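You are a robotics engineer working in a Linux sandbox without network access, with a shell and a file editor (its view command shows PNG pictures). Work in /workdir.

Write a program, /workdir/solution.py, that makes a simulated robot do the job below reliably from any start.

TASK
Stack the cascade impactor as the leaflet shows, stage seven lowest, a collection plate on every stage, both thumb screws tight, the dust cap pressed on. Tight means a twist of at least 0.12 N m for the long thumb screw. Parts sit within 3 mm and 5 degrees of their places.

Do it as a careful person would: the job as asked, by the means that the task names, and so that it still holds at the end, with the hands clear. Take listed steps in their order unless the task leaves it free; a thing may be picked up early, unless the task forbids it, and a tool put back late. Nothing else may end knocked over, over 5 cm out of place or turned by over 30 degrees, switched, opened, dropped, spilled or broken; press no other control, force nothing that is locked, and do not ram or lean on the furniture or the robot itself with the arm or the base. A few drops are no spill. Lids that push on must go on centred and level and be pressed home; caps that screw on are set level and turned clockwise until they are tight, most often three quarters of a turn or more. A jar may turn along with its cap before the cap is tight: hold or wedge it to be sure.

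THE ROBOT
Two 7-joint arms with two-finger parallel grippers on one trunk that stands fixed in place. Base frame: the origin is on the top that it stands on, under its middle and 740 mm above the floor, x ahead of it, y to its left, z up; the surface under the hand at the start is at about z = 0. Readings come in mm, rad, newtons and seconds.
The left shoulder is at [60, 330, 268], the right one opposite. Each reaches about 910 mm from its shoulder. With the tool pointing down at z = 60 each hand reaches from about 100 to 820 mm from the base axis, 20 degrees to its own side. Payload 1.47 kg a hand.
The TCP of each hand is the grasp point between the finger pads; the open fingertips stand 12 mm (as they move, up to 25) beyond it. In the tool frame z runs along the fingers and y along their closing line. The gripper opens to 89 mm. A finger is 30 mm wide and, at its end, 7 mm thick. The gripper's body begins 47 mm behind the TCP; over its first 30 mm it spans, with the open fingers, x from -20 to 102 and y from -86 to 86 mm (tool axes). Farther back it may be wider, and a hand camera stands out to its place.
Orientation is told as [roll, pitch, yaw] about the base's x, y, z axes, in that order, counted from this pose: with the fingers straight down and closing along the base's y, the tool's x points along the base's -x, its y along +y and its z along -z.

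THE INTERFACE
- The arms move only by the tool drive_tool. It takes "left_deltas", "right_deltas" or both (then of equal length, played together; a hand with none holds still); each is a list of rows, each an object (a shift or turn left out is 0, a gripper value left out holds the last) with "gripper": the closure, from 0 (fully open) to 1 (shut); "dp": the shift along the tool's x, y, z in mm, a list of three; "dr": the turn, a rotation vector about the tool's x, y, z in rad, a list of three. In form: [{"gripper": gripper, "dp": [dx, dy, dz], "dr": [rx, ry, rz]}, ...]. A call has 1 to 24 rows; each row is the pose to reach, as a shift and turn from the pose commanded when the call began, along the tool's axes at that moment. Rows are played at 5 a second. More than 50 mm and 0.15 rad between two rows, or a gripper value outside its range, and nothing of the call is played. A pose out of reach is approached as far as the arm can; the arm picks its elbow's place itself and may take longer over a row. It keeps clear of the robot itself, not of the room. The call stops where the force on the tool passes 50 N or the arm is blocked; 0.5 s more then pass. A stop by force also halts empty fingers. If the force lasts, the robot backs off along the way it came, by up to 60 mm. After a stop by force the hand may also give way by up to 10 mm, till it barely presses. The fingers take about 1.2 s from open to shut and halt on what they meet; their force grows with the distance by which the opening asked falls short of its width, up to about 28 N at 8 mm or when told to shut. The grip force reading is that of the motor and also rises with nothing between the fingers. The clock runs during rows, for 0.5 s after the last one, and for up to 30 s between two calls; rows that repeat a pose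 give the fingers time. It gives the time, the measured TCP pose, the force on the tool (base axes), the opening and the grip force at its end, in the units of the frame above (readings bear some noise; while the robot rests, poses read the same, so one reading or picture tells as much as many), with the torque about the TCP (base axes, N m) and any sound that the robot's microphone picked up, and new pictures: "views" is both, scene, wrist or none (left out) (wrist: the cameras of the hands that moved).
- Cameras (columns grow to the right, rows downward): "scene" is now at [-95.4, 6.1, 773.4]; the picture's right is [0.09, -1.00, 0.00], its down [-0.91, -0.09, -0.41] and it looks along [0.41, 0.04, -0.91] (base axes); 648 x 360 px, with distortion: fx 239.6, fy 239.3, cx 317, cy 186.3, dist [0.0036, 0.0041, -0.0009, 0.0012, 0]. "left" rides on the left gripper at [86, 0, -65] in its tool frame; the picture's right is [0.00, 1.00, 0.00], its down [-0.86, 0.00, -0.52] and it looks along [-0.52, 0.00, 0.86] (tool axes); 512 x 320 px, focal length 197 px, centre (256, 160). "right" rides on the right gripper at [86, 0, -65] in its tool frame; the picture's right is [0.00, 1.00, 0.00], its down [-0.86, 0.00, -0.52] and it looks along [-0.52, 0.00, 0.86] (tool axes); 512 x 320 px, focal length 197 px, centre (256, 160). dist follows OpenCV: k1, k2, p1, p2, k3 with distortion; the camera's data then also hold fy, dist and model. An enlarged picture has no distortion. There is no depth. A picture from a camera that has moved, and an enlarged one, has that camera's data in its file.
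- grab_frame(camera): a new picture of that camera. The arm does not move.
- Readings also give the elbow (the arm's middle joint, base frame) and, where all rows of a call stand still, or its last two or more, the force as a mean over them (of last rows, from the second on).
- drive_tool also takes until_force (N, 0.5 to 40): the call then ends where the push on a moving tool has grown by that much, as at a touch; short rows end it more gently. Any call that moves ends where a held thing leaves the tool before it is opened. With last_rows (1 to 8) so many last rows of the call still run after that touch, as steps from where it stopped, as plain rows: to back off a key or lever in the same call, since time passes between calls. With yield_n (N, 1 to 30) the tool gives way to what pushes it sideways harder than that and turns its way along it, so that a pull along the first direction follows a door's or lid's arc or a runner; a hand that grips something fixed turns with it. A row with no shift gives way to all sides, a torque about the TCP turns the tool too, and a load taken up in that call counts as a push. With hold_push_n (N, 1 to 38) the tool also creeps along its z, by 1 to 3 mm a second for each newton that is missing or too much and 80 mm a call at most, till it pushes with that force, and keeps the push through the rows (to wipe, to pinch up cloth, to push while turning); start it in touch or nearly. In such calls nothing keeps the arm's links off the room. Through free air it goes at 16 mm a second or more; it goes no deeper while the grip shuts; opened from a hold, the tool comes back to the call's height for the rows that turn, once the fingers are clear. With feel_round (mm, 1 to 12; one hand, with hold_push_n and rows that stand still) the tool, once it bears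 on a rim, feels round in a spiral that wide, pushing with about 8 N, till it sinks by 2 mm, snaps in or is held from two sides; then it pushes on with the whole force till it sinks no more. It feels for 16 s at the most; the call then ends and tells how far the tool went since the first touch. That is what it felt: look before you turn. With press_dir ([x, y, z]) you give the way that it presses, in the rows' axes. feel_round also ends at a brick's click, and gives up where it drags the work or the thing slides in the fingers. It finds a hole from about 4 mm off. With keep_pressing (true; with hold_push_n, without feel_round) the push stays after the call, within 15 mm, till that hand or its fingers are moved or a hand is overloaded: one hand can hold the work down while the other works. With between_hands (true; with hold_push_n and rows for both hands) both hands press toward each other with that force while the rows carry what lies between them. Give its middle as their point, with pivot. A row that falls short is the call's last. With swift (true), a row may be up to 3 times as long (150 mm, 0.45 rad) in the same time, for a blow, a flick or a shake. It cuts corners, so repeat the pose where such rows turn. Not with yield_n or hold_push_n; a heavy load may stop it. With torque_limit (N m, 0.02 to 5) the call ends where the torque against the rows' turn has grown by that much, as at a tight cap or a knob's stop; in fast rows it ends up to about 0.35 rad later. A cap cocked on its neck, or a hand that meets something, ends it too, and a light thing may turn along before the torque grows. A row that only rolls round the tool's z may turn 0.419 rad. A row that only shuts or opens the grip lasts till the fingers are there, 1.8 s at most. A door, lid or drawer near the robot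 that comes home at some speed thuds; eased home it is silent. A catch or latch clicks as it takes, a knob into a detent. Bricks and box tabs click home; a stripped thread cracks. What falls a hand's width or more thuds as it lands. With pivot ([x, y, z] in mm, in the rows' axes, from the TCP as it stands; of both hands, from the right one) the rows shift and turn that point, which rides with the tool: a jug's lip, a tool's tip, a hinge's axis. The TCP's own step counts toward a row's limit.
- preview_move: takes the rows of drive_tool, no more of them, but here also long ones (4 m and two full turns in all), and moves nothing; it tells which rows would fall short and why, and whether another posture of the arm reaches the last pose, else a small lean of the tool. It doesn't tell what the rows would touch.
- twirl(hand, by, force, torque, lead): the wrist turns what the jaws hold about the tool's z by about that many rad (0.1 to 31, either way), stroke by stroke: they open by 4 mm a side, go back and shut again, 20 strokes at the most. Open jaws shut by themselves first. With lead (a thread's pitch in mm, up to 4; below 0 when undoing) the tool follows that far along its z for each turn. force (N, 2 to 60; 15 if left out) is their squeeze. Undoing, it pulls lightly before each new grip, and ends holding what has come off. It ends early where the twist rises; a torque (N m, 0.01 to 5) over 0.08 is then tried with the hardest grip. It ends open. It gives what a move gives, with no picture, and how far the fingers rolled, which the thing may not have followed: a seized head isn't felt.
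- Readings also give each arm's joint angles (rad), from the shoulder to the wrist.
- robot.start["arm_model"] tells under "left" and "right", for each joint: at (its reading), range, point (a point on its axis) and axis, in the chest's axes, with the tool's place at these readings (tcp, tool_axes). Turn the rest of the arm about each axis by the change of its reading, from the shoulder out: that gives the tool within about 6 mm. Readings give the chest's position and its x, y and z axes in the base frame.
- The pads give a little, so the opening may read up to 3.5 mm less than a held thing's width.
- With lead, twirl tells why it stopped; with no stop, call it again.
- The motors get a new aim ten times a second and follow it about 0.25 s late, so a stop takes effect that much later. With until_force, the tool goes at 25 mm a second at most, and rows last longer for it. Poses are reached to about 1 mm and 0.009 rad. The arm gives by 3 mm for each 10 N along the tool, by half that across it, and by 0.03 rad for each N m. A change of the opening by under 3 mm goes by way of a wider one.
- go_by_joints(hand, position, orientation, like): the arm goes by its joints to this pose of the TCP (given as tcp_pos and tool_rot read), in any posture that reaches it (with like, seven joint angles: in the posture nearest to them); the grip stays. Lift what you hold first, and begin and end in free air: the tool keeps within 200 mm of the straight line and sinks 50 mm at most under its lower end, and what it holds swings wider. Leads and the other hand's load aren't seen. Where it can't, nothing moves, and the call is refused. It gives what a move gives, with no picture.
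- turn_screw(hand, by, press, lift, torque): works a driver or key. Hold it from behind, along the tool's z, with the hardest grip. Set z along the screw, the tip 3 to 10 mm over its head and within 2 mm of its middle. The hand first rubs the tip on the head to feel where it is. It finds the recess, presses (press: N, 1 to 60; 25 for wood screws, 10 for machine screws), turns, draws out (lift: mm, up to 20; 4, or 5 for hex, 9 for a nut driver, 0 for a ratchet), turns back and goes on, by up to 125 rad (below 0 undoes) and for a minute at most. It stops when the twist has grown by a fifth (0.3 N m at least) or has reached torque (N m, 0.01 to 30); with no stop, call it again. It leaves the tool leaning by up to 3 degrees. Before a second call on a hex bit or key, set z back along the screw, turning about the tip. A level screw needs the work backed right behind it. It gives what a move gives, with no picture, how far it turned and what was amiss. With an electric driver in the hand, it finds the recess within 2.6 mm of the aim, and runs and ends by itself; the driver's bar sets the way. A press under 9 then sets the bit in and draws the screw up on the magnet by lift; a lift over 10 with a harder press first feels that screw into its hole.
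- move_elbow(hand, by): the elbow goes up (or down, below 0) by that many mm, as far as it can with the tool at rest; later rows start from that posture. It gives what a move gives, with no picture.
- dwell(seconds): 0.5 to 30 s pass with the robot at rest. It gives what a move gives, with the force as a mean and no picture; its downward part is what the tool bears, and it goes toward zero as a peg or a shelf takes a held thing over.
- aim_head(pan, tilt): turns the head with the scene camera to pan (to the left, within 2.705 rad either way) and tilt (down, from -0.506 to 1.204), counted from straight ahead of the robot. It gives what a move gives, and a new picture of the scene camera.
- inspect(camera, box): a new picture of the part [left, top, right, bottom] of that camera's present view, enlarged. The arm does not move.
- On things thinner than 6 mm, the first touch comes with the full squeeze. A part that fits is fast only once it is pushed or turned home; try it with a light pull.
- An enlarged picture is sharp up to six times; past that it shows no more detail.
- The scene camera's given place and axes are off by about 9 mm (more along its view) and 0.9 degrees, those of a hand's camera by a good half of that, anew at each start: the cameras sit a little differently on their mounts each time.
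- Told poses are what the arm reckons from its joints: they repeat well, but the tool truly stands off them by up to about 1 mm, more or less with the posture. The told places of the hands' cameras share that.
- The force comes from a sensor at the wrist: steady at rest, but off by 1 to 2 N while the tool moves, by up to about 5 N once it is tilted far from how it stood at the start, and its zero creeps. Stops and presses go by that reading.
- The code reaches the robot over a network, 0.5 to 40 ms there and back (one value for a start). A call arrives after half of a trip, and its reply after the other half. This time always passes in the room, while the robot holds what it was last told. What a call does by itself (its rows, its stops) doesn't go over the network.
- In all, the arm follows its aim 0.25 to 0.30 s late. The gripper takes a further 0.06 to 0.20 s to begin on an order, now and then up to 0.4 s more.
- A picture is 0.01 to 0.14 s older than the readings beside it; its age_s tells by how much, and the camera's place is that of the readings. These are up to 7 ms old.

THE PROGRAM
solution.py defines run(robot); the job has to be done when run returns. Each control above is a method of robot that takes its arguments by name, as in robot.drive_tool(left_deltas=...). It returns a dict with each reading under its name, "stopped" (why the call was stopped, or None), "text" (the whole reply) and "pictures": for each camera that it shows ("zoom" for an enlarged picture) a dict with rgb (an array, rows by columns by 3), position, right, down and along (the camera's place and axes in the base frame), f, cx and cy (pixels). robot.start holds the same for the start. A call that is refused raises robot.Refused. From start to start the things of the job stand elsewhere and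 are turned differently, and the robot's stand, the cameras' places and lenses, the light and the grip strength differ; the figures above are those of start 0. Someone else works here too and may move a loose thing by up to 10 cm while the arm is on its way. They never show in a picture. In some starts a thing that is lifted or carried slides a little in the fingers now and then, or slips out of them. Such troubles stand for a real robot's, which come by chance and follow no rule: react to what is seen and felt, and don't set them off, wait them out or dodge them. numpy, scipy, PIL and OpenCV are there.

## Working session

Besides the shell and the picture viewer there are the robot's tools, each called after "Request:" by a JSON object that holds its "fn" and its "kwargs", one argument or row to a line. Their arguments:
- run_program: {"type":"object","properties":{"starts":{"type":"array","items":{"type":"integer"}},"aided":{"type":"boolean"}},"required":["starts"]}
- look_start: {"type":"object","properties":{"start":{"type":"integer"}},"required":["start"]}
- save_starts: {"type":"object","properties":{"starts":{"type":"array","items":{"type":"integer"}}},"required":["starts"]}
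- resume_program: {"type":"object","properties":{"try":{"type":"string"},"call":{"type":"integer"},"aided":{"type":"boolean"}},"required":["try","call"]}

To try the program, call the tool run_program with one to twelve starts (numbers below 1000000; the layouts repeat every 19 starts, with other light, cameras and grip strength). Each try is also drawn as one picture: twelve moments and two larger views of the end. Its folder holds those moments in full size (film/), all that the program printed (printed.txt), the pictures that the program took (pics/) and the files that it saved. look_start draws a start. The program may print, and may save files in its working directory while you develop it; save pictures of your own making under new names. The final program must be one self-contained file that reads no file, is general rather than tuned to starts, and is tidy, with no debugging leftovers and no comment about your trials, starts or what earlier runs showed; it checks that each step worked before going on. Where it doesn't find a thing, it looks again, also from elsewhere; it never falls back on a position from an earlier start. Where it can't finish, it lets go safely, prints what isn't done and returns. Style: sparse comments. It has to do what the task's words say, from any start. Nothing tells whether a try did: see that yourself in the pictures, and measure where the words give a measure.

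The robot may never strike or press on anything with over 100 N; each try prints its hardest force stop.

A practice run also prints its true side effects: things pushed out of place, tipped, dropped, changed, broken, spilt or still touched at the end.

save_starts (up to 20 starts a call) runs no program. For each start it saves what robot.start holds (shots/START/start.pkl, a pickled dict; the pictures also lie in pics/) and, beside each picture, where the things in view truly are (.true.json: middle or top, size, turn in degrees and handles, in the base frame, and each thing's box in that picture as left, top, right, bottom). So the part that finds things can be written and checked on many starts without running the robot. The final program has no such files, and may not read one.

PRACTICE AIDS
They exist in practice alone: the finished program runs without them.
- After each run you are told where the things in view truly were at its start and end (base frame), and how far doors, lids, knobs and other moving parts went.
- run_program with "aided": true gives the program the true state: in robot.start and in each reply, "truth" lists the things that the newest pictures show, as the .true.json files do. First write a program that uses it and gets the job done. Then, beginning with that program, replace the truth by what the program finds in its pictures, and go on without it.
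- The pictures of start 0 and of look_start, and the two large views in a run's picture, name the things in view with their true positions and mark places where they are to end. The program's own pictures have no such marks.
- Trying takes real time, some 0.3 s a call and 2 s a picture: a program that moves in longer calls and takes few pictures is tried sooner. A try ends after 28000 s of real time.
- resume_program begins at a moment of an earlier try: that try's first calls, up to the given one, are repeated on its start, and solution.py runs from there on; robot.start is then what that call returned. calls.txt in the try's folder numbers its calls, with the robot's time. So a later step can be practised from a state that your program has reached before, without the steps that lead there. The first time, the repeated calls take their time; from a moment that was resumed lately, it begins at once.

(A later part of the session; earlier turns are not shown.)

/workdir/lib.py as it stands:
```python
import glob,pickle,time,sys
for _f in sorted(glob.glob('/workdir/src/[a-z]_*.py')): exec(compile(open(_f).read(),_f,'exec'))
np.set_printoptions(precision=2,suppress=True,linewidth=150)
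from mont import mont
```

```bash
cd /workdir; cat src/a_geometry.py
```

```text
"""Assembles the cascade impactor of the leaflet. Lengths are in mm, angles in rad."""
from contextlib import suppress
from functools import cache, partial
from itertools import product

import cv2
import numpy as np
from scipy.optimize import least_squares
from scipy.sparse.csgraph import dijkstra
from scipy.spatial.transform import Rotation


class Trouble(Exception):
    """A step did not work."""


class Blocked(Trouble):
    """There is no clear way."""


class Dropped(Trouble):
    """A part has slipped out of the fingers."""


# ---------------------------------------------------------------- geometry

UP = np.array([0.0, 0.0, 1.0])
DOWN = np.diag([-1.0, 1.0, -1.0])


def wrap(angle, period=2 * np.pi):
    return (angle + period / 2) % period - period / 2


def norm(v):
    return np.linalg.norm(v, axis=-1)


def unit(v):
    return v / np.maximum(norm(v), 1e-9)[..., None]


def apart(a, b):
    return norm(np.subtract(a, b)[..., :2])


def bearing(v):
    return np.arctan2(v[1], v[0])


def heading(angle):
    return np.stack([np.cos(angle), np.sin(angle), np.zeros_like(angle)], -1)


def turn(axis, angle):
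    angle = np.asarray(angle, float)
    i, j = (axis + 1) % 3, (axis + 2) % 3
    m = np.zeros(angle.shape + (3, 3))
    m[..., axis, axis] = 1
    m[..., i, i] = m[..., j, j] = np.cos(angle)
    m[..., j, i], m[..., i, j] = np.sin(angle), -np.sin(angle)
    return m


def spin(rotvec):
    return Rotation.from_rotvec(rotvec).as_matrix()


def rotvec(matrix):
    return Rotation.from_matrix(matrix).as_rotvec()


def down(yaw, lean=0.0):
    return turn(2, yaw) @ DOWN @ turn(1, lean)


def grid(*axes):
    return np.stack(np.meshgrid(*axes, indexing='ij'), -1).reshape(-1, len(axes))


def beads(a, b, radius, pitch=None):
    """Spheres (x, y, z, r) strung from a to b."""
    count = int(np.ceil(norm(np.subtract(b, a)) / (pitch or radius))) + 1
    return np.c_[np.linspace(a, b, count), np.full(count, radius)]


# ---------------------------------------------------------------- the arms' shape

SIDE = {'left': 1, 'right': -1}
UPPER_ARM = np.array([52.5, 0.0, 293.0])
FOREARM = np.array([-77.5, 0.0, 342.5])
WRIST_TO_TCP = np.array([-76.0, 0.0, 246.8])
FLANGE = np.diag([-1.0, -1.0, 1.0])
JOINT_LOW = np.array([-3.054, -2.024, -3.054, -0.052, -3.054, -1.658, -3.054])
JOINT_HIGH = np.array([3.054, 2.059, 3.054, 3.159, 3.054, 3.106, 3.054])
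DRAWN_IN = np.array([0, -0.6, 0, 1.9, 0, 1.84, 0])
PARKED = np.array([0, -0.45, 0, 1.3, 0, 2.29, 0])
FULL_OPENING = 89.0
CAMERA_PLACE = np.array([86.2, 0.0, -65.3])
CAMERA_TILT = 0.5436
CAMERA_AXES = turn(1, -CAMERA_TILT) @ turn(2, np.pi / 2)

# (joint frame, origin: shoulder, elbow or wrist, spheres) of the right arm; the left is its mirror image
LINKS = [
    (0, 0, beads((0, 0, -250), (0, 0, 0), 48, 32)),
    (1, 0, beads((0, 80, 0), (0, 80, 135), 49)),
    (1, 0, beads((0, 15, 120), (0, 0, 210), 50)),
    (2, 0, beads((25, 5, 255), (52, 15, 293), 48)),
    (3, 1, beads((0, -75, 0), (-77, -70, 125), 44)),
    (3, 1, beads((-77, -10, 120), (-77, 0, 235), 42)),
    (4, 2, beads((0, -45, -65), (0, -55, 0), 34)),
    (5, 2, beads((0, 0, 0), (-38, 0, 0), 39)),
    (5, 2, beads((-76, 0, 0), (-76, 0, 112), 39)),
    (5, 2, np.array([[-76, 0, 148, 48.0]])),
]
SHOULDER_RADIUS = 55.0
COLUMN = len(LINKS[0][2])
INNER_LINKS = sum(len(link[2]) for link in LINKS[:4])
OUTER_LINKS = sum(len(link[2]) for link in LINKS[:6])
ALL_LINKS = sum(len(link[2]) for link in LINKS)


def shoulder(hand):
    return np.array([60.0, 330.0 * SIDE[hand], 268.0])


def joint_signs(hand):
    return np.where(np.arange(7) % 2, 1, -SIDE[hand])


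def fingertip(opening):
    """How far the fingertips stand beyond the TCP."""
    return np.sqrt(55.0 ** 2 - (opening / 2 - 9) ** 2) - 30


def hand_spheres(opening, shut=None):
    """The gripper in the tool frame, while its fingers move between two openings."""
    half = opening / 2
    tip = fingertip(opening if shut is None else shut)
    spheres = [(87, 0, -79, 24), (55, 0, -105, 24), (-46, 0, -100, 23), (0, 0, -72, 26)]
    for s in (1, -1):
        spheres += [(x, s * (half + 4), tip - 4, 4.5) for x in (-11, 0, 11)]
        spheres += [(x, s * (half + 7), tip - z, 7.5) for x in (-8, 8) for z in (18, 33)]
        spheres += [(0, s * (half + 10), tip - 50, 14), (0, s * (half + 22), tip - 63, 14),
                    (0, s * (47 + 0.72 * half), tip - 67 - 0.37 * half, 10),
                    (0, s * 34, -68, 22), (0, s * 42, -94, 29), (0, s * 44, -165, 15)]
    return np.array(spheres, float)


def chain(hand, q):
    """Joint frames, the (shoulder, elbow, wrist) points, the TCP and the tool axes."""
    q = np.asarray(q) * joint_signs(hand)
    frames = [turn(2, q[..., 0])]
    for k in range(1, 7):
        frames.append(frames[-1] @ turn(1 if k % 2 else 2, q[..., k]))
    elbow = shoulder(hand) + frames[2] @ UPPER_ARM
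    wrist = elbow + frames[3] @ FOREARM
    points = (np.broadcast_to(shoulder(hand), elbow.shape), elbow, wrist)
    return frames, points, wrist + frames[5] @ WRIST_TO_TCP, frames[6] @ FLANGE


def tool_pose(hand, q):
    return chain(hand, q)[2:]


def arm_spheres(hand, q, tool):
    frames, points, tcp, axes = chain(hand, np.atleast_2d(q))
    mirror = [1, -SIDE[hand], 1]
    placed = [(frames[f], points[o], s[:, :3] * mirror) for f, o, s in LINKS] + [(axes, tcp, tool[:, :3])]
    centres = np.concatenate([p[:, None] + s @ m.transpose(0, 2, 1) for m, p, s in placed], 1)
    return centres, np.concatenate([link[2][:, 3] for link in LINKS] + [tool[:, 3]])


def joint_room(q):
    return np.minimum(q - JOINT_LOW, JOINT_HIGH - q).min(-1)


def postures(hand, tcp, axes):
    """Joint angles that put the tool at a pose, sampled along the last joint."""
    q7 = np.arange(-3, 3.001, 0.05)
    r6 = axes @ FLANGE @ turn(2, -q7)
    reach = tcp - r6 @ WRIST_TO_TCP - shoulder(hand)
    a, b = norm(UPPER_ARM), norm(FOREARM)
    bend = (norm(reach) ** 2 - a * a - b * b) / (2 * a * b)
    q4 = np.arcsin(UPPER_ARM[0] / a) - np.arcsin(FOREARM[0] / b) + np.arccos(np.clip(bend, -1, 1))
    folded = UPPER_ARM + turn(1, q4) @ FOREARM
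    slant = np.arctan2(folded[:, 0], folded[:, 2])
    reach = unit(reach)
    along = (reach * r6[:, :, 1]).sum(1)
    across = r6[:, :, 1] - along[:, None] * reach
    share = -along / np.tan(q4 - slant) / np.maximum(norm(across), 1e-9)
    ok = (np.abs(bend) < 0.985) & (np.abs(share) < 1)
    q7, r6, reach, q4, slant, across, share = (v[ok] for v in (q7, r6, reach, q4, slant, unit(across), share))
    found = []
    for way in (1, -1):
        out = share[:, None] * across + way * np.sqrt(1 - share ** 2)[:, None] * np.cross(reach, across)
        r3 = np.stack([out, np.cross(reach, out), reach], 2) @ turn(1, -slant)
        wrist = (r3 @ turn(1, q4)).transpose(0, 2, 1) @ r6
        q1, q3 = np.arctan2(r3[:, 1, 2], r3[:, 0, 2]), np.arctan2(r3[:, 2, 1], -r3[:, 2, 0])
        q2 = np.arccos(np.clip(r3[:, 2, 2], -1, 1))
        rest = [q4, np.arctan2(-wrist[:, 0, 1], wrist[:, 1, 1]), np.arctan2(-wrist[:, 2, 0], wrist[:, 2, 2]), q7]
        found += [np.stack([q1, q2, q3] + rest, 1), np.stack([wrap(q1 + np.pi), -q2, wrap(q3 + np.pi)] + rest, 1)]
    q = np.vstack(found) * joint_signs(hand)
    return q[joint_room(q) > 0.04]


def follow(hand, q, tcp, axes):
    """Where postures end up when the tool goes straight to a pose, and whether they get there."""
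    for _ in range(12):
        frames, points, at, now = chain(hand, q)
        error = np.c_[(tcp - at) / 300, rotvec(axes @ now.transpose(0, 2, 1))]
        size = norm(error)
        if size.max() < 2e-3:
            break
        pivots = np.stack([points[o] for o in (0, 0, 0, 1, 2, 2)] + [at], 1)
        about = np.stack([m[:, :, 1 if k % 2 else 2] for k, m in enumerate(frames)], 1) * joint_signs(hand)[:, None]
        rates = np.concatenate([np.cross(about, at[:, None] - pivots) / 300, about], 2)
        step = error * np.minimum(1, 0.12 / np.maximum(size, 1e-9))[:, None]
        q = q + (rates @ np.linalg.solve(rates.transpose(0, 2, 1) @ rates + 1e-3 * np.eye(6), step[..., None]))[..., 0]
    return q, (size < 5e-3) & (joint_room(q) > 0.06) & (q[:, 3] > 0.6)


def awkwardness(q):
    twist = q[:, 2] * np.maximum(np.abs(np.sin(q[:, 1])), 0.4)
    stretched = np.maximum(1.15 - q[:, 3], 0)
    cramped = np.maximum(0.2 - joint_room(q), 0)
    return twist ** 2 + 0.5 * q[:, 4] ** 2 + 0.06 * q[:, 6] ** 2 + 4 * stretched ** 2 + 8 * cramped


def ordinary(q):
    """Whether go_by_joints finds postures again from their tool poses: the wrist ahead, the tool down."""
    frames, points, _, axes = chain('right', q)
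    ahead = ((points[2] - points[0]) * frames[0][..., 0]).sum(-1)
    return (ahead > 55) & (axes[..., 2, 2] < -0.65) & (np.abs(q[..., 5] - 1.45) < 1.3)


def eased(axes):
    """Tool axes from which a joint move can start, or at which it can end: not leaning too far."""
    return axes if axes[2, 2] < -0.67 else axes @ turn(1, -0.3 * np.sign(axes[2, 0]))


def pieces(hand, a, b):
    """The stops of a joint move between which the tool's way is nearly straight."""
    way = tool_pose(hand, np.linspace(a, b, 9))[0]
    if norm(way - np.linspace(way[0], way[-1], 9)).max() < 130 and abs(b[6] - a[6]) < 4.5:
        return [b]
    return pieces(hand, a, (a + b) / 2) + pieces(hand, (a + b) / 2, b)


# ---------------------------------------------------------------- keeping clear

def block(at, top, radius=0.0, half=(0.0, 0.0), yaw=0.0, foot=-50.0):
    """An upright obstacle: a rectangle grown by a radius."""
    return [at[0], at[1], np.cos(yaw), np.sin(yaw), half[0], half[1], radius, foot, top]


def block_distance(points, blocks):
    x, y, c, s, a, b, radius, foot, top = np.array(blocks, np.float32).T
    points = np.asarray(points, np.float32)
    dx, dy, z = points[..., :1] - x, points[..., 1:2] - y, points[..., 2:]
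    u, v = np.abs(c * dx + s * dy) - a, np.abs(c * dy - s * dx) - b
    beside = np.sqrt(np.maximum(u, 0) ** 2 + np.maximum(v, 0) ** 2) + np.minimum(np.maximum(u, v), 0) - radius
    over = np.maximum(z - top, foot - z)
    inside = np.minimum(np.maximum(beside, over), 0)
    return (np.sqrt(np.maximum(beside, 0) ** 2 + np.maximum(over, 0) ** 2) + inside).min(-1)


def sphere_gap(a, a_radii, b, b_radii):
    squares = (a * a).sum(-1)[..., None] + (b * b).sum(-1)[..., None, :] - 2 * a @ b.swapaxes(-1, -2)
    return (np.sqrt(np.maximum(squares, 0)) - a_radii[:, None] - b_radii).min((-1, -2))


def leeway(gap, berth=14.0):
    """What a gap to the robot's own body counts for: its controller keeps a wider berth."""
    return (gap - berth) / 2


MAST = np.vstack([beads((0, 0, 110), (-165, 0, 850), 20, 25), (-125, 0, 810, 100)])
MAST_FOOT = [block((0, 0), 58, 49), block((0, 0), 100, 42), block((-15, 0), 115, 5, (80, 22), 0, 85)]
ARM_FEET = [b for hand in SIDE for b in (block(shoulder(hand), 14, 64),
                                         block(shoulder(hand) - [60, 0, 0], 50, 10, (30, 18)))]


class Space:
    """What one arm, with the spheres of its hand and load, has to keep clear of."""

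    def __init__(self, hand, tool, blocks, spheres):
        self.hand, self.tool, self.blocks, self.spheres = hand, tool, blocks, spheres

    def clearance(self, q):
        centres, radii = arm_spheres(self.hand, q, self.tool)
        moving, moving_radii = centres[:, COLUMN:], radii[COLUMN:]
        inner = centres[:, :INNER_LINKS], radii[:INNER_LINKS]
        gaps = [
            (block_distance(moving, self.blocks) - moving_radii).min(1),
            (centres[:, COLUMN:ALL_LINKS + 3, 2] - radii[COLUMN:ALL_LINKS + 3]).min(1) - 8,
            leeway(sphere_gap(moving, moving_radii, self.spheres[:, :3], self.spheres[:, 3])),
            leeway(sphere_gap(centres[:, OUTER_LINKS:], radii[OUTER_LINKS:], *inner), 20),
        ]
        return np.min(gaps, 0)

    def between(self, a, b):
        return np.linspace(a, b, int(np.abs(b - a) @ [6, 6, 4, 5, 2, 3, 1] / 0.25) + 3)

    def detours(self, ends, count):
        """Postures to go by: folded, with the tool moved off from either end, and random ones between these."""
        nodes = [ends * [1, 0, 0, 0, 0, 0, 1] + folded for folded in (DRAWN_IN, PARKED)]
        offsets = np.vstack([np.outer([70, 160, 280], UP)] + [90 * heading(np.arange(6.0)) + z * UP for z in (0, 120)])
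        for end in ends:
            tcp, axes = tool_pose(self.hand, end)
            moved, reached = follow(self.hand, np.tile(end, (len(offsets), 1)), tcp + offsets, axes)
            nodes.append(moved[reached])
        nodes = np.vstack(nodes)
        chance = np.random.default_rng(0)
        mixed = nodes[chance.integers(len(nodes), size=(2, count))].mean(0) + chance.normal(0, 0.25, (count, 7))
        nodes = np.vstack([nodes, mixed])
        return nodes[(joint_room(nodes) > 0.05) & (nodes[:, 3] > 0.7) & ordinary(nodes)]

    def route(self, start, goal):
        """Postures that lead from start to goal by straight, clear joint moves."""
        ends = np.array([start, goal])
        margins = np.minimum(self.clearance(ends) - 2, 20)
        floor = tool_pose(self.hand, ends)[0][:, 2].min() - 25

        def wanted(q):
            return np.minimum((margins + np.maximum(norm(q[:, None] - ends) - 0.3, 0) * 15).min(1), 16)

        def passable(a, b):
            q = self.between(a, b)
            at = tool_pose(self.hand, q)[0]
            return at[:, 2].min() > floor and np.all(ordinary(q) | (norm(q - start) < 0.7)) and all(
                np.all(self.clearance(q[k::3]) > wanted(q[k::3])) for k in range(3))

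        if passable(start, goal):
            return [goal]
        for count in (60, 500):
            extra = self.detours(ends, count)
            nodes = np.vstack([ends, extra[self.clearance(extra) > wanted(extra)]])
            costs = norm((nodes[:, None] - nodes) * [1, 1, 1, 1, 0.6, 0.6, 0.2]) ** (1 + (count > 60)) + 0.25
            checked = set()
            for _ in range(3 * count):
                previous = dijkstra(costs, indices=1, return_predecessors=True)[1]
                if previous[0] < 0:
                    break
                path = [0]
                while path[-1] != 1:
                    path.append(previous[path[-1]])
                for a, b in zip(path, path[1:]):
                    if (a, b) not in checked and not passable(nodes[a], nodes[b]):
                        costs[a, b] = costs[b, a] = 0
                        break
                    checked.add((a, b))
                else:
                    DEBUG('route', count, _, len(nodes), len(path))
                    return list(nodes[path[1:]])
        raise Blocked(f'no clear way for the {self.hand} arm')
```

View /workdir/runs/045_start253/film.png

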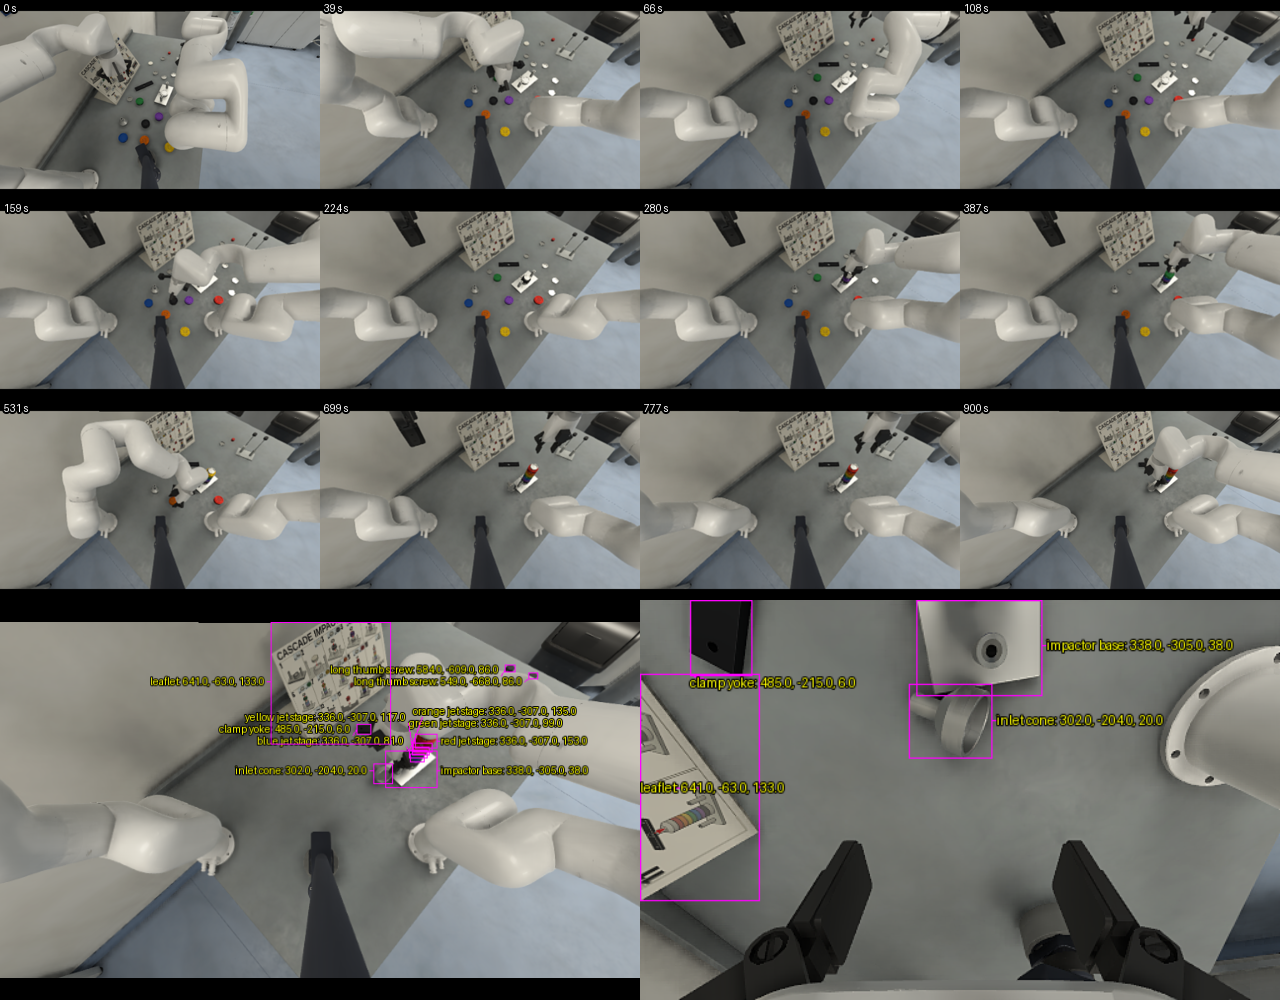

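View /workdir/runs/045_start247/film.png

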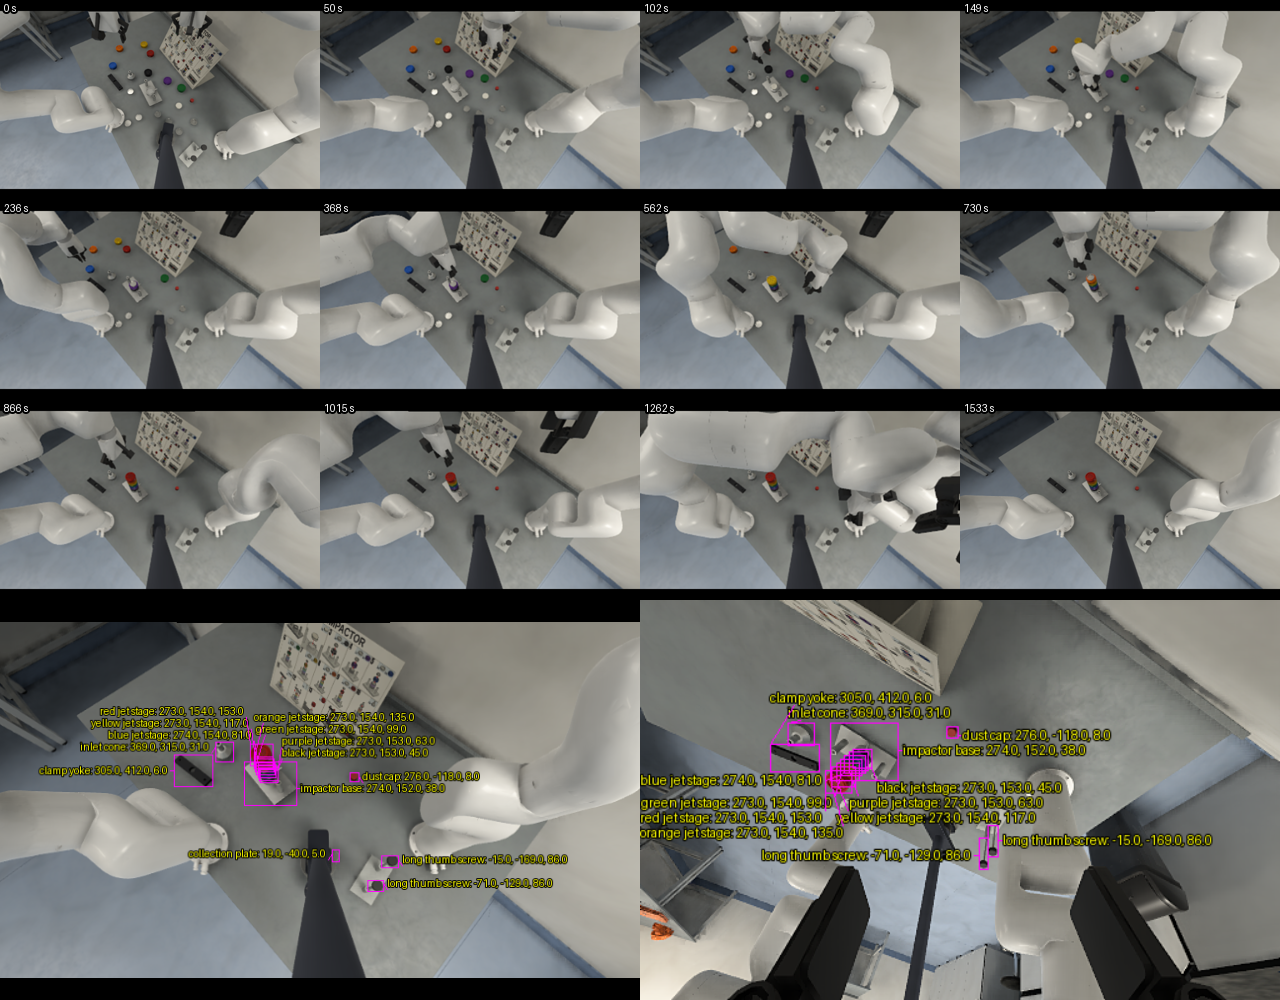

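```bash
cd /workdir; ls runs/045_start247/film; ls runs/045_start247/pics | tail -8; cat pv.py; cat dev/hooks.py; cat dev/res.py; cat dev/full.py; ls dev
```

```text
00_0s.png
01_50s.png
02_102s.png
03_149s.png
04_236s.png
05_368s.png
06_562s.png
07_730s.png
08_866s.png
09_1015s.png
10_1262s.png
11_1533s.png
988_zoom.json
988_zoom.png
989_zoom.json
989_zoom.png
990_zoom.json
990_zoom.png
998_zoom.json
998_zoom.png
from lib import *
import json,os
def pics(run):
    out=[]
    for f in sorted(glob.glob(f'runs/{run}/pics/*.json'),key=lambda f:int(os.path.basename(f).split('_')[0])):
        if 'true' in f: continue
        j=json.load(open(f));j=j.get('camera',j) if isinstance(j.get('camera'),dict) else j
        out.append((os.path.basename(f)[:-5],j,f[:-5]+'.png'))
    return out
def view(j,png):
    return View.of({**j,'rgb':cv2.imread(png)[...,::-1]})
import pickle,time,traceback,sys
np.set_printoptions(precision=2,suppress=True,linewidth=400,legacy='1.25')
_log=open('debug.txt','w');_V=[];_S={'n':0,'truth':None}
def DEBUG(*a): print(_S['n'],*[round(float(x),2) if isinstance(x,(float,np.floating)) else x for x in a],file=_log,flush=True)
_call=Arm.call
def _c(self,control,**a):
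    try: r=_call(self,control,**a)
    except Blocked as e:
        DEBUG('REFUSED',self.hand,str(e)[:90],self.joints,np.array(a.get('like',0)));raise
    except Dropped as e:
        _S['n']+=1;DEBUG('DROPPED',control,self.hand,e,self.pose[0]);raise
    _S['n']+=1
    x=[l for l in r['text'].split('\n') if l and not l.startswith(('left_','right_','chest','head','time','truth')) and 'joints allow' not in l and 'f, cx and cy' not in l and 'every row is in reach' not in l]
    if x and control!='grab_frame': DEBUG('   *',control,self.hand,' | '.join(x)[:400])
    if r.get('truth') and control=='grab_frame': _S['truth']=list(r['truth'])
    if r.get('truth') and control=='inspect' and _S['truth'] is not None: _S['truth']=_S['truth']+[t for t in r['truth'] if not any(u['name']==t['name'] and u['centre']==t['centre'] for u in _S['truth'])]
    return r
Arm.call=_c
_pic=Arm.picture
def _p(self,box=None):
    v=_pic(self,box);f=sys._getframe(1)
    if f.f_code.co_name=='close_up': f=f.f_back
    _V.append(dict(n=_S['n'],tag=f.f_code.co_name,hand=self.hand,position=v.position,axes=v.axes,f=v.f,centre=v.centre,tool=v.tool,offset=self.camera_offsets[-1],truth=_S['truth'] if box is None else None,
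        load=self.load and (self.load.thing.name,self.load.at,self.load.axes),png=cv2.imencode('.png',v.rgb.astype(np.uint8))[1]))
    return v
Arm.picture=_p
def _save(j):
    pickle.dump(_V,open('views.pkl','wb'))
    print('cpu %.0f'%time.process_time())
_K={k.name:k for k in (BASE,STAGE,PLATE,FILTER,CONE,YOKE,SCREW,CAP)}
def _t(t): return {**t.__dict__,'kind':t.kind.name}
def _u(d):
    t=Thing(_K[d['kind']],d['at']);t.__dict__.update({**d,'kind':t.kind});return t
def _state(j):
    s=dict(things=[_t(t) for t in j.things],stack=[_t(t) for t in j.stack],rest={k:getattr(j,k) for k in('fixtures','screw_stand','cells','unseen','on_table','leaflet')},
      arms=[dict(d={k:getattr(a,k) for k in('aim','opening','mount','calibrated','camera_offsets')},load=a.load and (_t(a.load.thing),a.load.at,a.load.axes)) for a in j.arms],
      readings={k:v for k,v in j.readings.items() if k not in('pictures','truth')},n=_S['n'])
    pickle.dump(s,open(f"state{_S['n']}.pkl",'wb'));return 'STATE'
def _restore(robot,s):
    pic=dict(position=np.zeros(3),right=[1.,0,0],down=[0,1.,0],along=[0,0,1.],f=197.0,cx=256,cy=160,rgb=np.zeros((320,512,3),np.uint8))
    robot.start.update({**s['readings'],**robot.start,'pictures':{'left':pic,'right':pic}})
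    j=Job(robot);j.things=[_u(d) for d in s['things']];j.stack=[_u(d) for d in s['stack']];j.__dict__.update(s['rest']);_S['n']=s['n']
    for a,d in zip(j.arms,s['arms']):
        a.__dict__.update(d['d'])
        if d['load']: a.load=Load(_u(d['load'][0]),(np.zeros(3),np.eye(3)),*d['load'][1:])
    return j
def truth(j,arm):
    r=arm.call('inspect',camera=arm.hand,box=[216,150,296,250])
    DEBUG('T',*[(t['name'][-5:],*map(int,t['centre'][:2]),int(t['yaw']),t['tilt'],*map(int,t['foot_top_z'])) for t in r.get('truth',[]) if t['name'][-4:] in('crew','yoke','cone',' cap','base')])
_MISS=[]
def MISS(): return _MISS.pop(0) if _MISS else 0
def run(robot):
    j=_restore(robot,STATE)
    try:
        for a in j.arms: a.aim=a.pose
        steps=j.steps();k=len(j.stack)+1+(len(j.stacked(SCREW))==2)
        for name,step in steps[k:]:
            j.attempt(name,step)
        print('DONE')
    except Exception: print(traceback.format_exc()[-700:])
    _save(j)
_run=run;_J=[]
_init=Job.__init__
def _i(self,robot): _init(self,robot);_J.append(self)
Job.__init__=_i
def side_view(j):
    b=j.base;poses=[(b.at+190*heading(a)+190*UP,down(a+np.pi,-0.75),0) for a in b.yaw+np.array([1.2,1.57,1.9,-1.2,-1.57,-1.9])]
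    arm=j.reach(lambda:j.plan(j.arms,poses,hand_spheres(89),0),89).arm
    arm.close_up(b.at+grid([-60,60],[-60,60],[0,230]));arm.close_up(b.at+grid([-50,50],[-50,50],[205]))
def run(robot):
    try:
        _run(robot)
        j=_J[0];r=j.call('grab_frame',camera=min(j.arms,key=lambda a:apart(a.pose[0],j.base.at)).hand)
        DEBUG('END',*[(t['name'][:3],*map(int,t['centre'][:2]),t['tilt'],int(t['foot_top_z'][0])) for t in sorted(r.get('truth',[]),key=lambda t:t['foot_top_z'][0])])
        if SIDE_VIEW: side_view(j)
    except Exception: print(traceback.format_exc()[-500:])
    _save(None)
SIDE_VIEW=False
first.py
full.py
hooks.py
jumps.py
lookup.py
prep.py
probe.py
replay.py
res.py
res2.py
screw1.py
screw2.py
screw3.py
shape.py
survey.py
toss.py
toss2.py
toss3.py
toss4.py
walk.py
walk2.py
```

```bash
cd /workdir; cat src/c_vision.py
```

```text
# ---------------------------------------------------------------- pictures

def edge_field(image):
    """Edge strength relative to the local contrast, as a vector at twice the angle of the edge's normal."""
    smooth = cv2.GaussianBlur(image, (0, 0), 0.8)
    gx, gy = cv2.Sobel(smooth, -1, 1, 0) / 8, cv2.Sobel(smooth, -1, 0, 1) / 8
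    xx, yy, xy = (gx * gx).sum(2), (gy * gy).sum(2), (gx * gy).sum(2)
    energy = xx + yy
    scale = cv2.dilate(energy, np.ones((5, 5))) + 4 * np.median(energy[::3, ::3]) + 0.3
    return np.dstack([(xx - yy) / scale, 2 * xy / scale])


def without_shadows(field):
    levels = (127.5 + 127 * field).astype(np.uint8)
    return field + 1 - np.dstack([cv2.medianBlur(part, 13) for part in cv2.split(levels)]) / np.float32(127)


def lookup(image, uv, border=cv2.BORDER_CONSTANT):
    flat = np.clip(uv, -9999, 9999).astype(np.float32).reshape(-1, uv.shape[-2], 2)
    values = cv2.remap(image, flat, None, cv2.INTER_LINEAR, borderMode=border)
    return values.reshape(uv.shape[:-1] + image.shape[2:])


def distinct(ranked, spacing, count):
    kept = []
    while len(ranked) and len(kept) < count:
        kept.append(ranked[0])
        ranked = ranked[norm(ranked - ranked[0]) > spacing]
    return np.array(kept)


class View:
    def __init__(self, position, axes, f, centre, rgb):
        self.position, self.axes, self.f, self.centre = position, axes, f, np.array(centre)
        self.rgb = np.asarray(rgb, np.float32)
        self.size = np.array(self.rgb.shape[1::-1])
        self.fields = {}
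        self.told = self.tool = None
        self.close = False

    @classmethod
    def of(cls, picture):
        rgb, f, centre = picture['rgb'], picture['f'], (picture['cx'] - 0.5, picture['cy'] - 0.5)
        if 'dist' in picture:
            lens = np.array([[f, 0, centre[0]], [0, f, centre[1]], [0, 0, 1]])
            rgb = cv2.undistort(np.ascontiguousarray(rgb), lens, np.array(picture['dist'], float))
        axes = spin(rotvec(np.stack([picture[k] for k in ('right', 'down', 'along')], 1)))
        return cls(np.array(picture['position'], float), axes, f, centre, rgb)

    def pixels(self, points):
        seen = (points - self.position) @ self.axes
        return seen[..., :2] / np.maximum(seen[..., 2:], 1) * self.f + self.centre

    def on_plane(self, uv, z):
        rays = np.insert((uv - self.centre) / self.f, 2, 1, -1) @ self.axes.T
        return self.position + rays * (z - self.position[2]) / np.minimum(rays[..., 2:], -0.05)

    def frames(self, points):
        uv = self.pixels(points)
        return np.all((uv > 1) & (uv < self.size - 2), -1)

    def grain(self, points):
        """The stretch of the table that a pixel covers."""
        steps = np.stack([self.pixels(points + e) - self.pixels(points) for e in np.eye(3)[:2]], -1)
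        return np.maximum(np.abs(np.linalg.det(steps)), 1e-6) ** -0.5

    def colours(self, points):
        return lookup(self.rgb, self.pixels(points), cv2.BORDER_REPLICATE)

    def edges(self, blur=0):
        if not self.fields:
            self.fields[0] = without_shadows(edge_field(self.rgb)) if self.close else edge_field(self.rgb)
        if blur not in self.fields:
            self.fields[blur] = cv2.GaussianBlur(self.fields[0], (0, 0), blur)
        return self.fields[blur]

    def match(self, outline, at, axes, blur=0):
        """How well an outline lies on edges, from about 0 to 1, for one pose or many."""
        seen_axes = (axes.swapaxes(-1, -2) @ self.axes).astype(np.float32)
        outline = outline.astype(np.float32)
        points = outline[:, 0] @ seen_axes + ((at - self.position) @ self.axes).astype(np.float32)[..., None, :]
        ways = outline[:, 1] @ seen_axes
        flat = points[..., :2] / np.maximum(points[..., 2:], 1)
        dx, dy = np.moveaxis(ways[..., :2] - flat * ways[..., 2:], -1, 0)
        field = lookup(self.edges(blur), flat * self.f + self.centre.astype(np.float32))
        along = (field[..., 0] * (dy * dy - dx * dx) - 2 * field[..., 1] * dx * dy) / (dx * dx + dy * dy + 1e-9)
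        return along.mean(-1)

    def facing(self, outline, at, axes):
        return outline[((self.position - at - outline[:, 0] @ axes.T) * (outline[:, 2] @ axes.T)).sum(1) > 0]

    def fit(self, outline, at, axes, across, depth=0.0, turns=(0, 0, 0), pivot=None):
        """The best (place, axes, match) of an outline within the given ranges, found from coarse to fine."""
        outline = self.facing(outline, at, axes)
        pivot = np.median(outline[:, 0, 2]) * UP if pivot is None else pivot
        ranges = np.r_[np.broadcast_to(across, 2), depth, turns]
        free = np.flatnonzero(ranges)

        def poses(values):
            x = np.zeros((len(values), 6))
            x[:, free] = values
            middle = at + axes @ pivot + x[:, :2] @ axes[:, :2].T
            rays = self.position - middle
            turned = axes @ spin(x[:, 3:])
            return middle + rays * x[:, 2:3] / (rays @ axes[:, 2:]) - turned @ pivot, turned

        places, turned = poses(np.vstack([np.zeros(len(free)), np.eye(len(free)) * 1e-3]))
        uv = self.pixels(places[:, None] + outline[:, 0] @ turned.transpose(0, 2, 1))
        per_pixel = np.minimum(1e-3 / np.maximum(norm(uv[1:] - uv[0]).max(1), 1e-9), ranges[free])
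        step = 1.0
        while np.prod(2 * np.round(ranges[free] / per_pixel / step) + 1) > 2500:
            step *= 1.2
        tried = grid(*[np.arange(-n, n + 1) for n in np.round(ranges[free] / per_pixel / step)]) * step
        around = grid(*[[-1, 0, 1]] * len(free))
        around = around[np.abs(around).sum(1) <= 2]
        while True:
            scores = self.match(outline[::2] if step > 2 else outline, *poses(tried * per_pixel), int(step / 1.7))
            best = distinct(tried[np.argsort(-scores)[:300]], 1.5 * max(step, 1), 14 if step > 0.7 else 3)
            if step < 0.1:
                place, turned = poses(best[:1] * per_pixel)
                return place[0], turned[0], float(scores.max())
            step *= 0.7
            tried = (best[:, None] + around * step).reshape(-1, len(free))
            tried = np.clip(tried, -ranges[free] / per_pixel, ranges[free] / per_pixel)


# ---------------------------------------------------------------- finding things

def shade(view, at, z, radii):
    """Colours on circles round a part's axis, relative to the table's colour."""
    around = heading(np.linspace(0, 2 * np.pi, 24, endpoint=False))
    own = view.colours(np.vstack([at * [1, 1, 0] + z * UP + r * around for r in radii]))
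    table = view.colours(np.vstack([at * [1, 1, 0] + z * UP + (max(radii) + r) * around for r in (18, 25, 32)]))
    return own / np.maximum(np.median(table, 0), 1)


def colour_name(shades):
    hue, saturation, value = cv2.cvtColor(np.median(shades, 0).reshape(1, 1, 3), cv2.COLOR_RGB2HSV)[0, 0]
    if saturation > 0.33 and saturation * value > 0.2:
        return min(HUES, key=lambda name: abs(wrap(hue - HUES[name], 360)))
    return 'black' if value < 0.55 else 'grey'


def unbroken(view, outline, at, axes):
    """Whether every side of a round outline lies on edges."""
    outline = view.facing(outline, at, axes)
    sides = bearing(outline[:, 0].T) % (2 * np.pi) // (np.pi / 3)
    return min(view.match(outline[sides == k], at, axes) for k in range(6)) > 0.12


def examine(view, kind, at, across, depth=0.0, yaw=None):
    """The thing with the shape of this kind that stands near a place, or None."""
    sweep = {BASE: np.pi / 2 if yaw is None else 0.1, YOKE: 0.1}.get(kind, 0)
    if kind in (PLATE, FILTER):
        foot, _, score = view.fit(FILTER.outline, at, np.eye(3), across, depth)
        face = shade(view, foot, foot[2] + 10, (5, 10, 14, 16)).mean(1)
        kind = FILTER if score > 0.48 and face.mean() > 1.25 and face.std() < 0.07 * face.mean() else PLATE
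    at, axes, score = view.fit(kind.outline, at, turn(2, yaw or 0.0), across, depth, (0, 0, sweep))
    colour, right = None, False
    if kind is STAGE:
        colour = colour_name(shade(view, at, at[2] + 20, (19, 22, 25)))
        right = colour != 'grey' and score > 0.25
    elif kind in (PLATE, FILTER):
        right = score > 0.3 and colour_name(shade(view, at, at[2] + 10, (5, 10, 18))) == 'grey'
    elif kind is CAP:
        right = score > 0.42 and colour_name(shade(view, at, at[2] + 15, (3, 7))) == 'red'
    elif kind is SCREW:
        face = shade(view, at, at[2] + 155, (2, 5, 8)).mean(1)
        least_score, lightest, most_grain = (0.33, 1.1, 0.16) if view.close else (0.42, 0.7, 0.07)
        right = score > least_score and face.mean() < lightest and face.std() < most_grain * face.mean()
    elif kind is CONE:
        bore = shade(view, at, at[2] + 62, (1, 2.5)).mean()
        right = score > 0.27 and bore < 0.8 and colour_name(shade(view, at, at[2] + 24, (20, 24))) == 'grey'
    elif kind is BASE:
        right = score > 0.29 and view.match(POSTS, at, axes) > 0.15
    elif kind is YOKE:
        right = score > 0.35
    if right and (kind in (CONE, BASE, YOKE) or unbroken(view, kind.outline, at, axes)):
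        return Thing(kind, at, bearing(axes[:, 0]), colour, score)
    return None


def ring_peaks(field, radius):
    """Pixels round which edges form a circle of this radius, the clearest first."""
    v, u = np.mgrid[-int(radius) - 3:int(radius) + 4, -int(radius) - 3:int(radius) + 4]
    band = np.exp(-0.5 * ((np.hypot(u, v) - radius) / 0.7) ** 2)
    angle = 2 * np.arctan2(v, u)
    response = sum(cv2.filter2D(field[..., k], -1, band * wave(angle) / band.sum())
                   for k, wave in enumerate((np.cos, np.sin)))
    peaks = np.argwhere((response > 0.17) & (response == cv2.dilate(response, np.ones((13, 13)))))
    return peaks[np.argsort(-response[tuple(peaks.T)])]


def legible(view, points, zoom=1):
    steep = apart(points, view.position) < 1.45 * view.position[2]
    return view.frames(points) & (view.grain(points) < 2.1 * zoom) & steep


def bare(view, at, radius):
    """Whether the table shows no edge round a place."""
    steps = np.arange(-radius, radius + 0.1, 1.5)
    patch = grid(steps, steps, [0.0]).reshape(len(steps), len(steps), 3)
    grey = cv2.GaussianBlur(np.log(view.colours(at * [1, 1, 0] + patch) + 10), (0, 0), 1)
    contrast = np.abs(grey - cv2.GaussianBlur(grey, (0, 0), 3)).max(2)
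    return np.percentile(contrast[norm(patch) < radius], 98) < 0.03


def detect(view, in_sight, depth):
    """All parts that a picture shows; in_sight tells which points it can show at all."""
    cells = grid(np.arange(-330, 880, 30.0), np.arange(-930, 931, 30.0), [0.0])
    cells = cells[legible(view, cells)]
    if len(cells) < 4:
        return []
    pitch = float(np.clip(np.median(view.grain(cells)), 0.9, 1.4))
    xs, ys = (np.arange(cells[:, k].min() - 45, cells[:, k].max() + 45, pitch) for k in (0, 1))
    ground = grid(xs, ys, [0.0]).reshape(len(xs), len(ys), 3)
    flat = view.colours(ground)
    field = edge_field(flat) * view.frames(ground)[..., None]
    guesses = []
    for kinds, radius, z in (([STAGE, CONE], 28, 18), ([STAGE], 22, 22), ([PLATE], 19.3, 10), ([CAP], 11.5, 14),
                             ([BASE], 22, 38), ([BASE], 28, 34), ([SCREW], 11.7, 163)):
        shrink = 1 - z / view.position[2]
        if shrink < 0.3:
            continue
        tops = view.position + (ground[tuple(ring_peaks(field, radius / shrink / pitch).T)] - view.position) * shrink
        for top in tops[in_sight(tops)][:25]:
            colour = colour_name(shade(view, top, z, (0.4 * radius, 0.75 * radius)))
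            suits = {STAGE: colour != 'grey', CAP: colour == 'red', SCREW: shade(view, top, z, (3, 7)).mean() < 0.7}
            foot = top * [1, 1, 0]
            guesses += [(kind, foot + STAND_FLOOR * UP * (kind is SCREW), None) for kind in kinds
                        if suits.get(kind, colour == 'grey')]
    brightness = cv2.GaussianBlur(flat.max(2), (0, 0), 1)
    table = cv2.resize(cv2.medianBlur(brightness[::6, ::6].astype(np.uint8), 25), brightness.shape[::-1])
    for blob in cv2.findContours((brightness < 0.6 * table).astype(np.uint8), cv2.RETR_LIST, cv2.CHAIN_APPROX_NONE)[0]:
        middle, (a, b), angle = cv2.minAreaRect(ground[blob[:, 0, 1], blob[:, 0, 0], :2].astype(np.float32))
        if 135 < max(a, b) < 175 and 26 < min(a, b) < 58:
            at = view.position + (np.r_[middle, 0] - view.position) * (1 - 5.5 / view.position[2])
            if in_sight(at[None])[0]:
                guesses.append((YOKE, at * [1, 1, 0], np.radians(angle + 90 * (b > a))))
    found = []
    for kind, at, yaw in guesses:
        if not any(thing.kind is kind and apart(thing.at, at) < 8 for thing in found):
            thing = examine(view, kind, at, 6, depth, yaw)
            if thing:
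                top = thing.at + (at[2] + kind.height / 2) * UP if kind is not SCREW else thing.at + kind.height * UP
                level = view.on_plane(view.pixels(top), top[2] - thing.at[2] + at[2])
                thing.at = np.r_[level[:2], at[2]]
                found.append(thing)
    kept = []
    for thing in sorted(found, key=lambda t: -t.score * t.kind.width):
        if not any(overlap(thing, other) for other in kept):
            kept.append(thing)
    return [thing for thing in kept
            if view.frames(thing.at + thing.kind.outline[:, 0] @ turn(2, thing.yaw).T).mean() > 0.95]


@cache
def contour(kind, beside, above):
    """The edges of a turned part that show from a point beside its axis, along its x, and above its foot."""
    section = SECTIONS[kind]
    edges = [ring(r, z) for r, z in section if r]
    for (r, z), (next_r, next_z) in zip(section, section[1:]):
        grazed = r + (next_r - r) / (next_z - z) * (above - z) if next_z > z else np.inf
        if abs(grazed) < beside:
            edges += [line(r * out + z * UP, next_r * out + next_z * UP, pitch=2)
                      for out in heading(np.arccos(grazed / beside) * np.array([1, -1]))]
    edges = np.vstack(edges)
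    rays = edges[:, :1] + unit([beside, 0, above] - edges[:, :1]) * np.arange(1.5, 60, 1.5)[:, None]
    solid = cv2.fillPoly(np.zeros((640, 120), np.uint8), [(4 * section + [0, 4]).astype(np.int32)], 1)
    inside = lookup(cv2.erode(solid, None), np.stack([4 * norm(rays[..., :2]), 4 * rays[..., 2] + 4], -1))
    return edges[~inside.any(1) & (edges[:, 0, 2] > kind.waist - 50)]


def support(views, kind, waists, ups, blur):
    """How much of the edges in the views a turned part explains, for poses that lie close together."""
    feet, total = waists - kind.waist * ups, 0
    for view in views:
        eye = view.position - feet.mean(0)
        across = unit(np.cross(ups, eye))
        axes = np.stack([np.cross(across, ups), across, ups], -1)
        outline = contour(kind, *np.round(eye @ axes[0], -1)[::2])
        match = view.match(outline[::1 + int(blur)], feet, axes, int(blur * view.f / norm(eye)))
        total += np.sqrt(np.maximum(match, 0) * np.sqrt(len(outline) / (5 * kind.width)))
    return (total / len(views)) ** 2 * (1 + 0.07 * ups[:, 2])


def tumbled(views, kind, at, others):
    """The best (support, waist, axis) of a turned part that lies anyhow near a place, but not at the other waists."""
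    def best(waists, ups, blur):
        scores = support(views, kind, waists, ups, blur) * np.all(norm(waists[:, None] - others) > 12, 1)
        scores /= 1 + (apart(waists, at) / 80) ** 2
        return np.c_[scores, waists, ups + 0 * waists][scores.argmax()]

    step = 0.1 if kind is SCREW else np.pi / 11
    tilts = [1.3, 1.5, 1.7] if kind is SCREW else np.arange(7 if kind is FILTER else 12) * step
    attitudes = [np.sin(tilt) * heading(way) + np.cos(tilt) * UP for tilt in tilts
                 for way in np.linspace(0, 2 * np.pi, int(2 * np.pi * np.sin(tilt) / step) + 1, endpoint=False)]
    places = at * [1, 1, 0] + grid(*[np.arange(-36, 37, 3.0)] * 2, [0, 10, 21])
    guesses = np.array([best(places + waist_height(kind, up) * UP, up[None], 1.6) for up in attitudes])
    poses = distinct(guesses[np.argsort(-guesses[:, 0])] * [1, 1, 1, 1, 30, 30, 30], 13, 20)
    chance = np.random.default_rng(0)
    for pose, spread in product(poses, 2.5 * 0.8 ** np.arange(12)):
        shifts, turns = np.insert(chance.normal(0, spread, (2, 120, 3)), 0, 0, 1)
        pose[:] = best(pose[1:4] + shifts, unit(unit(pose[4:]) + 2 * turns / min(kind.size, 80)), spread / 2)
    DEBUG('poses', *[(round(p[0], 2), int(np.degrees(np.arccos(p[6])))) for p in poses[np.argsort(-poses[:, 0])[:8]]])
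    pose = poses[poses[:, 0].argmax()]
    return pose[0], pose[1:4], pose[4:]


def hollow(views, at):
    """Whether the cap shows its dark inside."""
    inside, rim = (np.mean([shade(view, at, CAP.height, radii) for view in views]) for radii in ((4, 7), (10.3,)))
    return inside < 0.8 * rim


def has_colour(view, at, thing):
    colour = thing.colour or {CAP: 'red', SCREW: 'black'}.get(thing.kind, 'grey')
    return colour_name(shade(view, at, at[2], (2, 4, 12))[:48]) == colour


def strays(view, thing, near, in_the_open):
    """Where something of a fallen part's size and colour lies on the open table, the likeliest place first."""
    uv = grid(*[np.arange(0, n, 4) + 1.5 for n in view.size])
    ground, spots = view.on_plane(uv, 0), view.on_plane(uv, thing.kind.width / 3)
    shown = legible(view, ground)
    shown[shown] = in_the_open(ground[shown])
    mask = cv2.resize(shown.reshape(view.size // 4).T.astype(np.float32), tuple(view.size.tolist()))
    strong = view.edges(1) * (mask * (norm(view.edges(1)) > 0.45))[..., None]
    # unlike a shadow or the table's rim, a part has edges that run in all directions
    spread = thing.kind.width / 3 * view.f / view.position[2]
    clutter = cv2.GaussianBlur(norm(strong), (0, 0), spread) - norm(cv2.GaussianBlur(strong, (0, 0), spread))
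    clutter = clutter[2::4, 2::4].T.ravel() * shown * spread
    likely = np.argsort(-clutter / (apart(spots, near) + 200))[:1000]
    spots = spots[likely[clutter[likely] > 0.25]]
    return distinct(spots[[has_colour(view, at, thing) for at in spots]], 45, 3)


LEAFLET_HALF_WIDTH, LEAFLET_RUN, LEAFLET_HEIGHT, LEAFLET_FOOT, TABLE_DEPTH = 210.0, 140.0, 264.0, 190.0, 900.0


def find_leaflet(view):
    """The middle of the leaflet's front edge and the bearing in which it leans back, or None."""
    def sheet(across, up):
        return np.stack(np.broadcast_arrays(up * LEAFLET_RUN, across * LEAFLET_HALF_WIDTH, up * LEAFLET_HEIGHT), -1)

    grey = np.log(view.rgb.mean(2) + 10)
    ink = np.minimum(cv2.morphologyEx(grey, cv2.MORPH_BLACKHAT, np.ones((7, 7))), 0.3)
    ink = cv2.GaussianBlur(ink, (0, 0), 3)
    inside = sheet(*grid(np.linspace(-0.85, 0.85, 7), np.linspace(0.1, 0.8, 5)).T)
    beside = sheet(*np.vstack([grid([-1.2, 1.2], [0.1, 0.4, 0.8]), grid([-0.7, 0, 0.7], [-0.1, 1.15])]).T)
    places = grid(np.arange(150, 800, 15.0), np.arange(-550, 550, 15.0), [0.0])
    corners = sheet(np.array([-1, 1, 1, -1, -1]), np.array([0, 0, 1, 1, 0]))
    outline = np.vstack([line(a, b, (-1, 0, 0.5), 8) for a, b in zip(corners, corners[1:])])
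    fits = []
    for yaw in np.arange(-1.4, 1.41, 0.1):
        on, off = (lookup(ink, view.pixels(places[:, None] + points @ turn(2, yaw).T)) for points in (inside, beside))
        printed = np.sqrt(on).mean(1) - 0.5 * np.sqrt(off).mean(1)
        fits.append(view.fit(outline, places[printed.argmax()], turn(2, yaw), 70, 0, (0, 0, 0.08)))

    def merit(fit):
        paper, table = (lookup(grey, view.pixels(fit[0] + sheet(*np.vstack([
            grid(np.linspace(-1, 1, 20), [-out]), grid([-1 - out, 1 + out], np.linspace(0, 0.5, 8))]).T) @ fit[1].T))
            for out in (-0.02, 0.04))
        return fit[2] + np.clip(paper - table, 0, 0.25).mean()

    fits = sorted(fits, key=merit)[-8:]
    at, axes, score = max(fits + [view.fit(outline, *fit[:2], 25, 30, (0, 0, 0.12)) for fit in fits], key=merit)
    return (view.on_plane(view.pixels(at), 0), bearing(axes[:, 0])) if score > 0.22 else None


def leaflet_blocks(at, yaw, margin=8.0):
    fronts = np.arange(8) / 8 * LEAFLET_RUN
    return [block(at + (front + LEAFLET_FOOT) / 2 * heading(yaw), (k + 1) / 8 * LEAFLET_HEIGHT, margin,
                  ((LEAFLET_FOOT - front) / 2, LEAFLET_HALF_WIDTH + 10), yaw) for k, front in enumerate(fronts)]


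def find_wall(view, at, yaw):
    """A point and the bearing of the wall, from the dark ledge at the table's back behind the leaflet."""
    grey = np.log(view.rgb.mean(2) + 10)
    along = np.r_[-700:-250:15, 250:700:15][:, None]
    best = []
    for angle in yaw + np.arange(-0.22, 0.221, 0.015):
        for distance in np.arange(200, 400, 5.0):
            ledge = at + distance * heading(angle) + along * heading(angle + np.pi / 2)
            front, dark, back = (lookup(grey, view.pixels(ledge + d * heading(angle)), cv2.BORDER_REPLICATE)
                                 for d in (-25, 0, 55))
            best.append((np.clip(np.minimum(front, back) - dark, 0, 0.3).mean(), distance, angle))
    score, distance, angle = max(best)
    if score < 0.04:
        distance, angle = 220, yaw
    return at + (distance + 10) * heading(angle), angle
```

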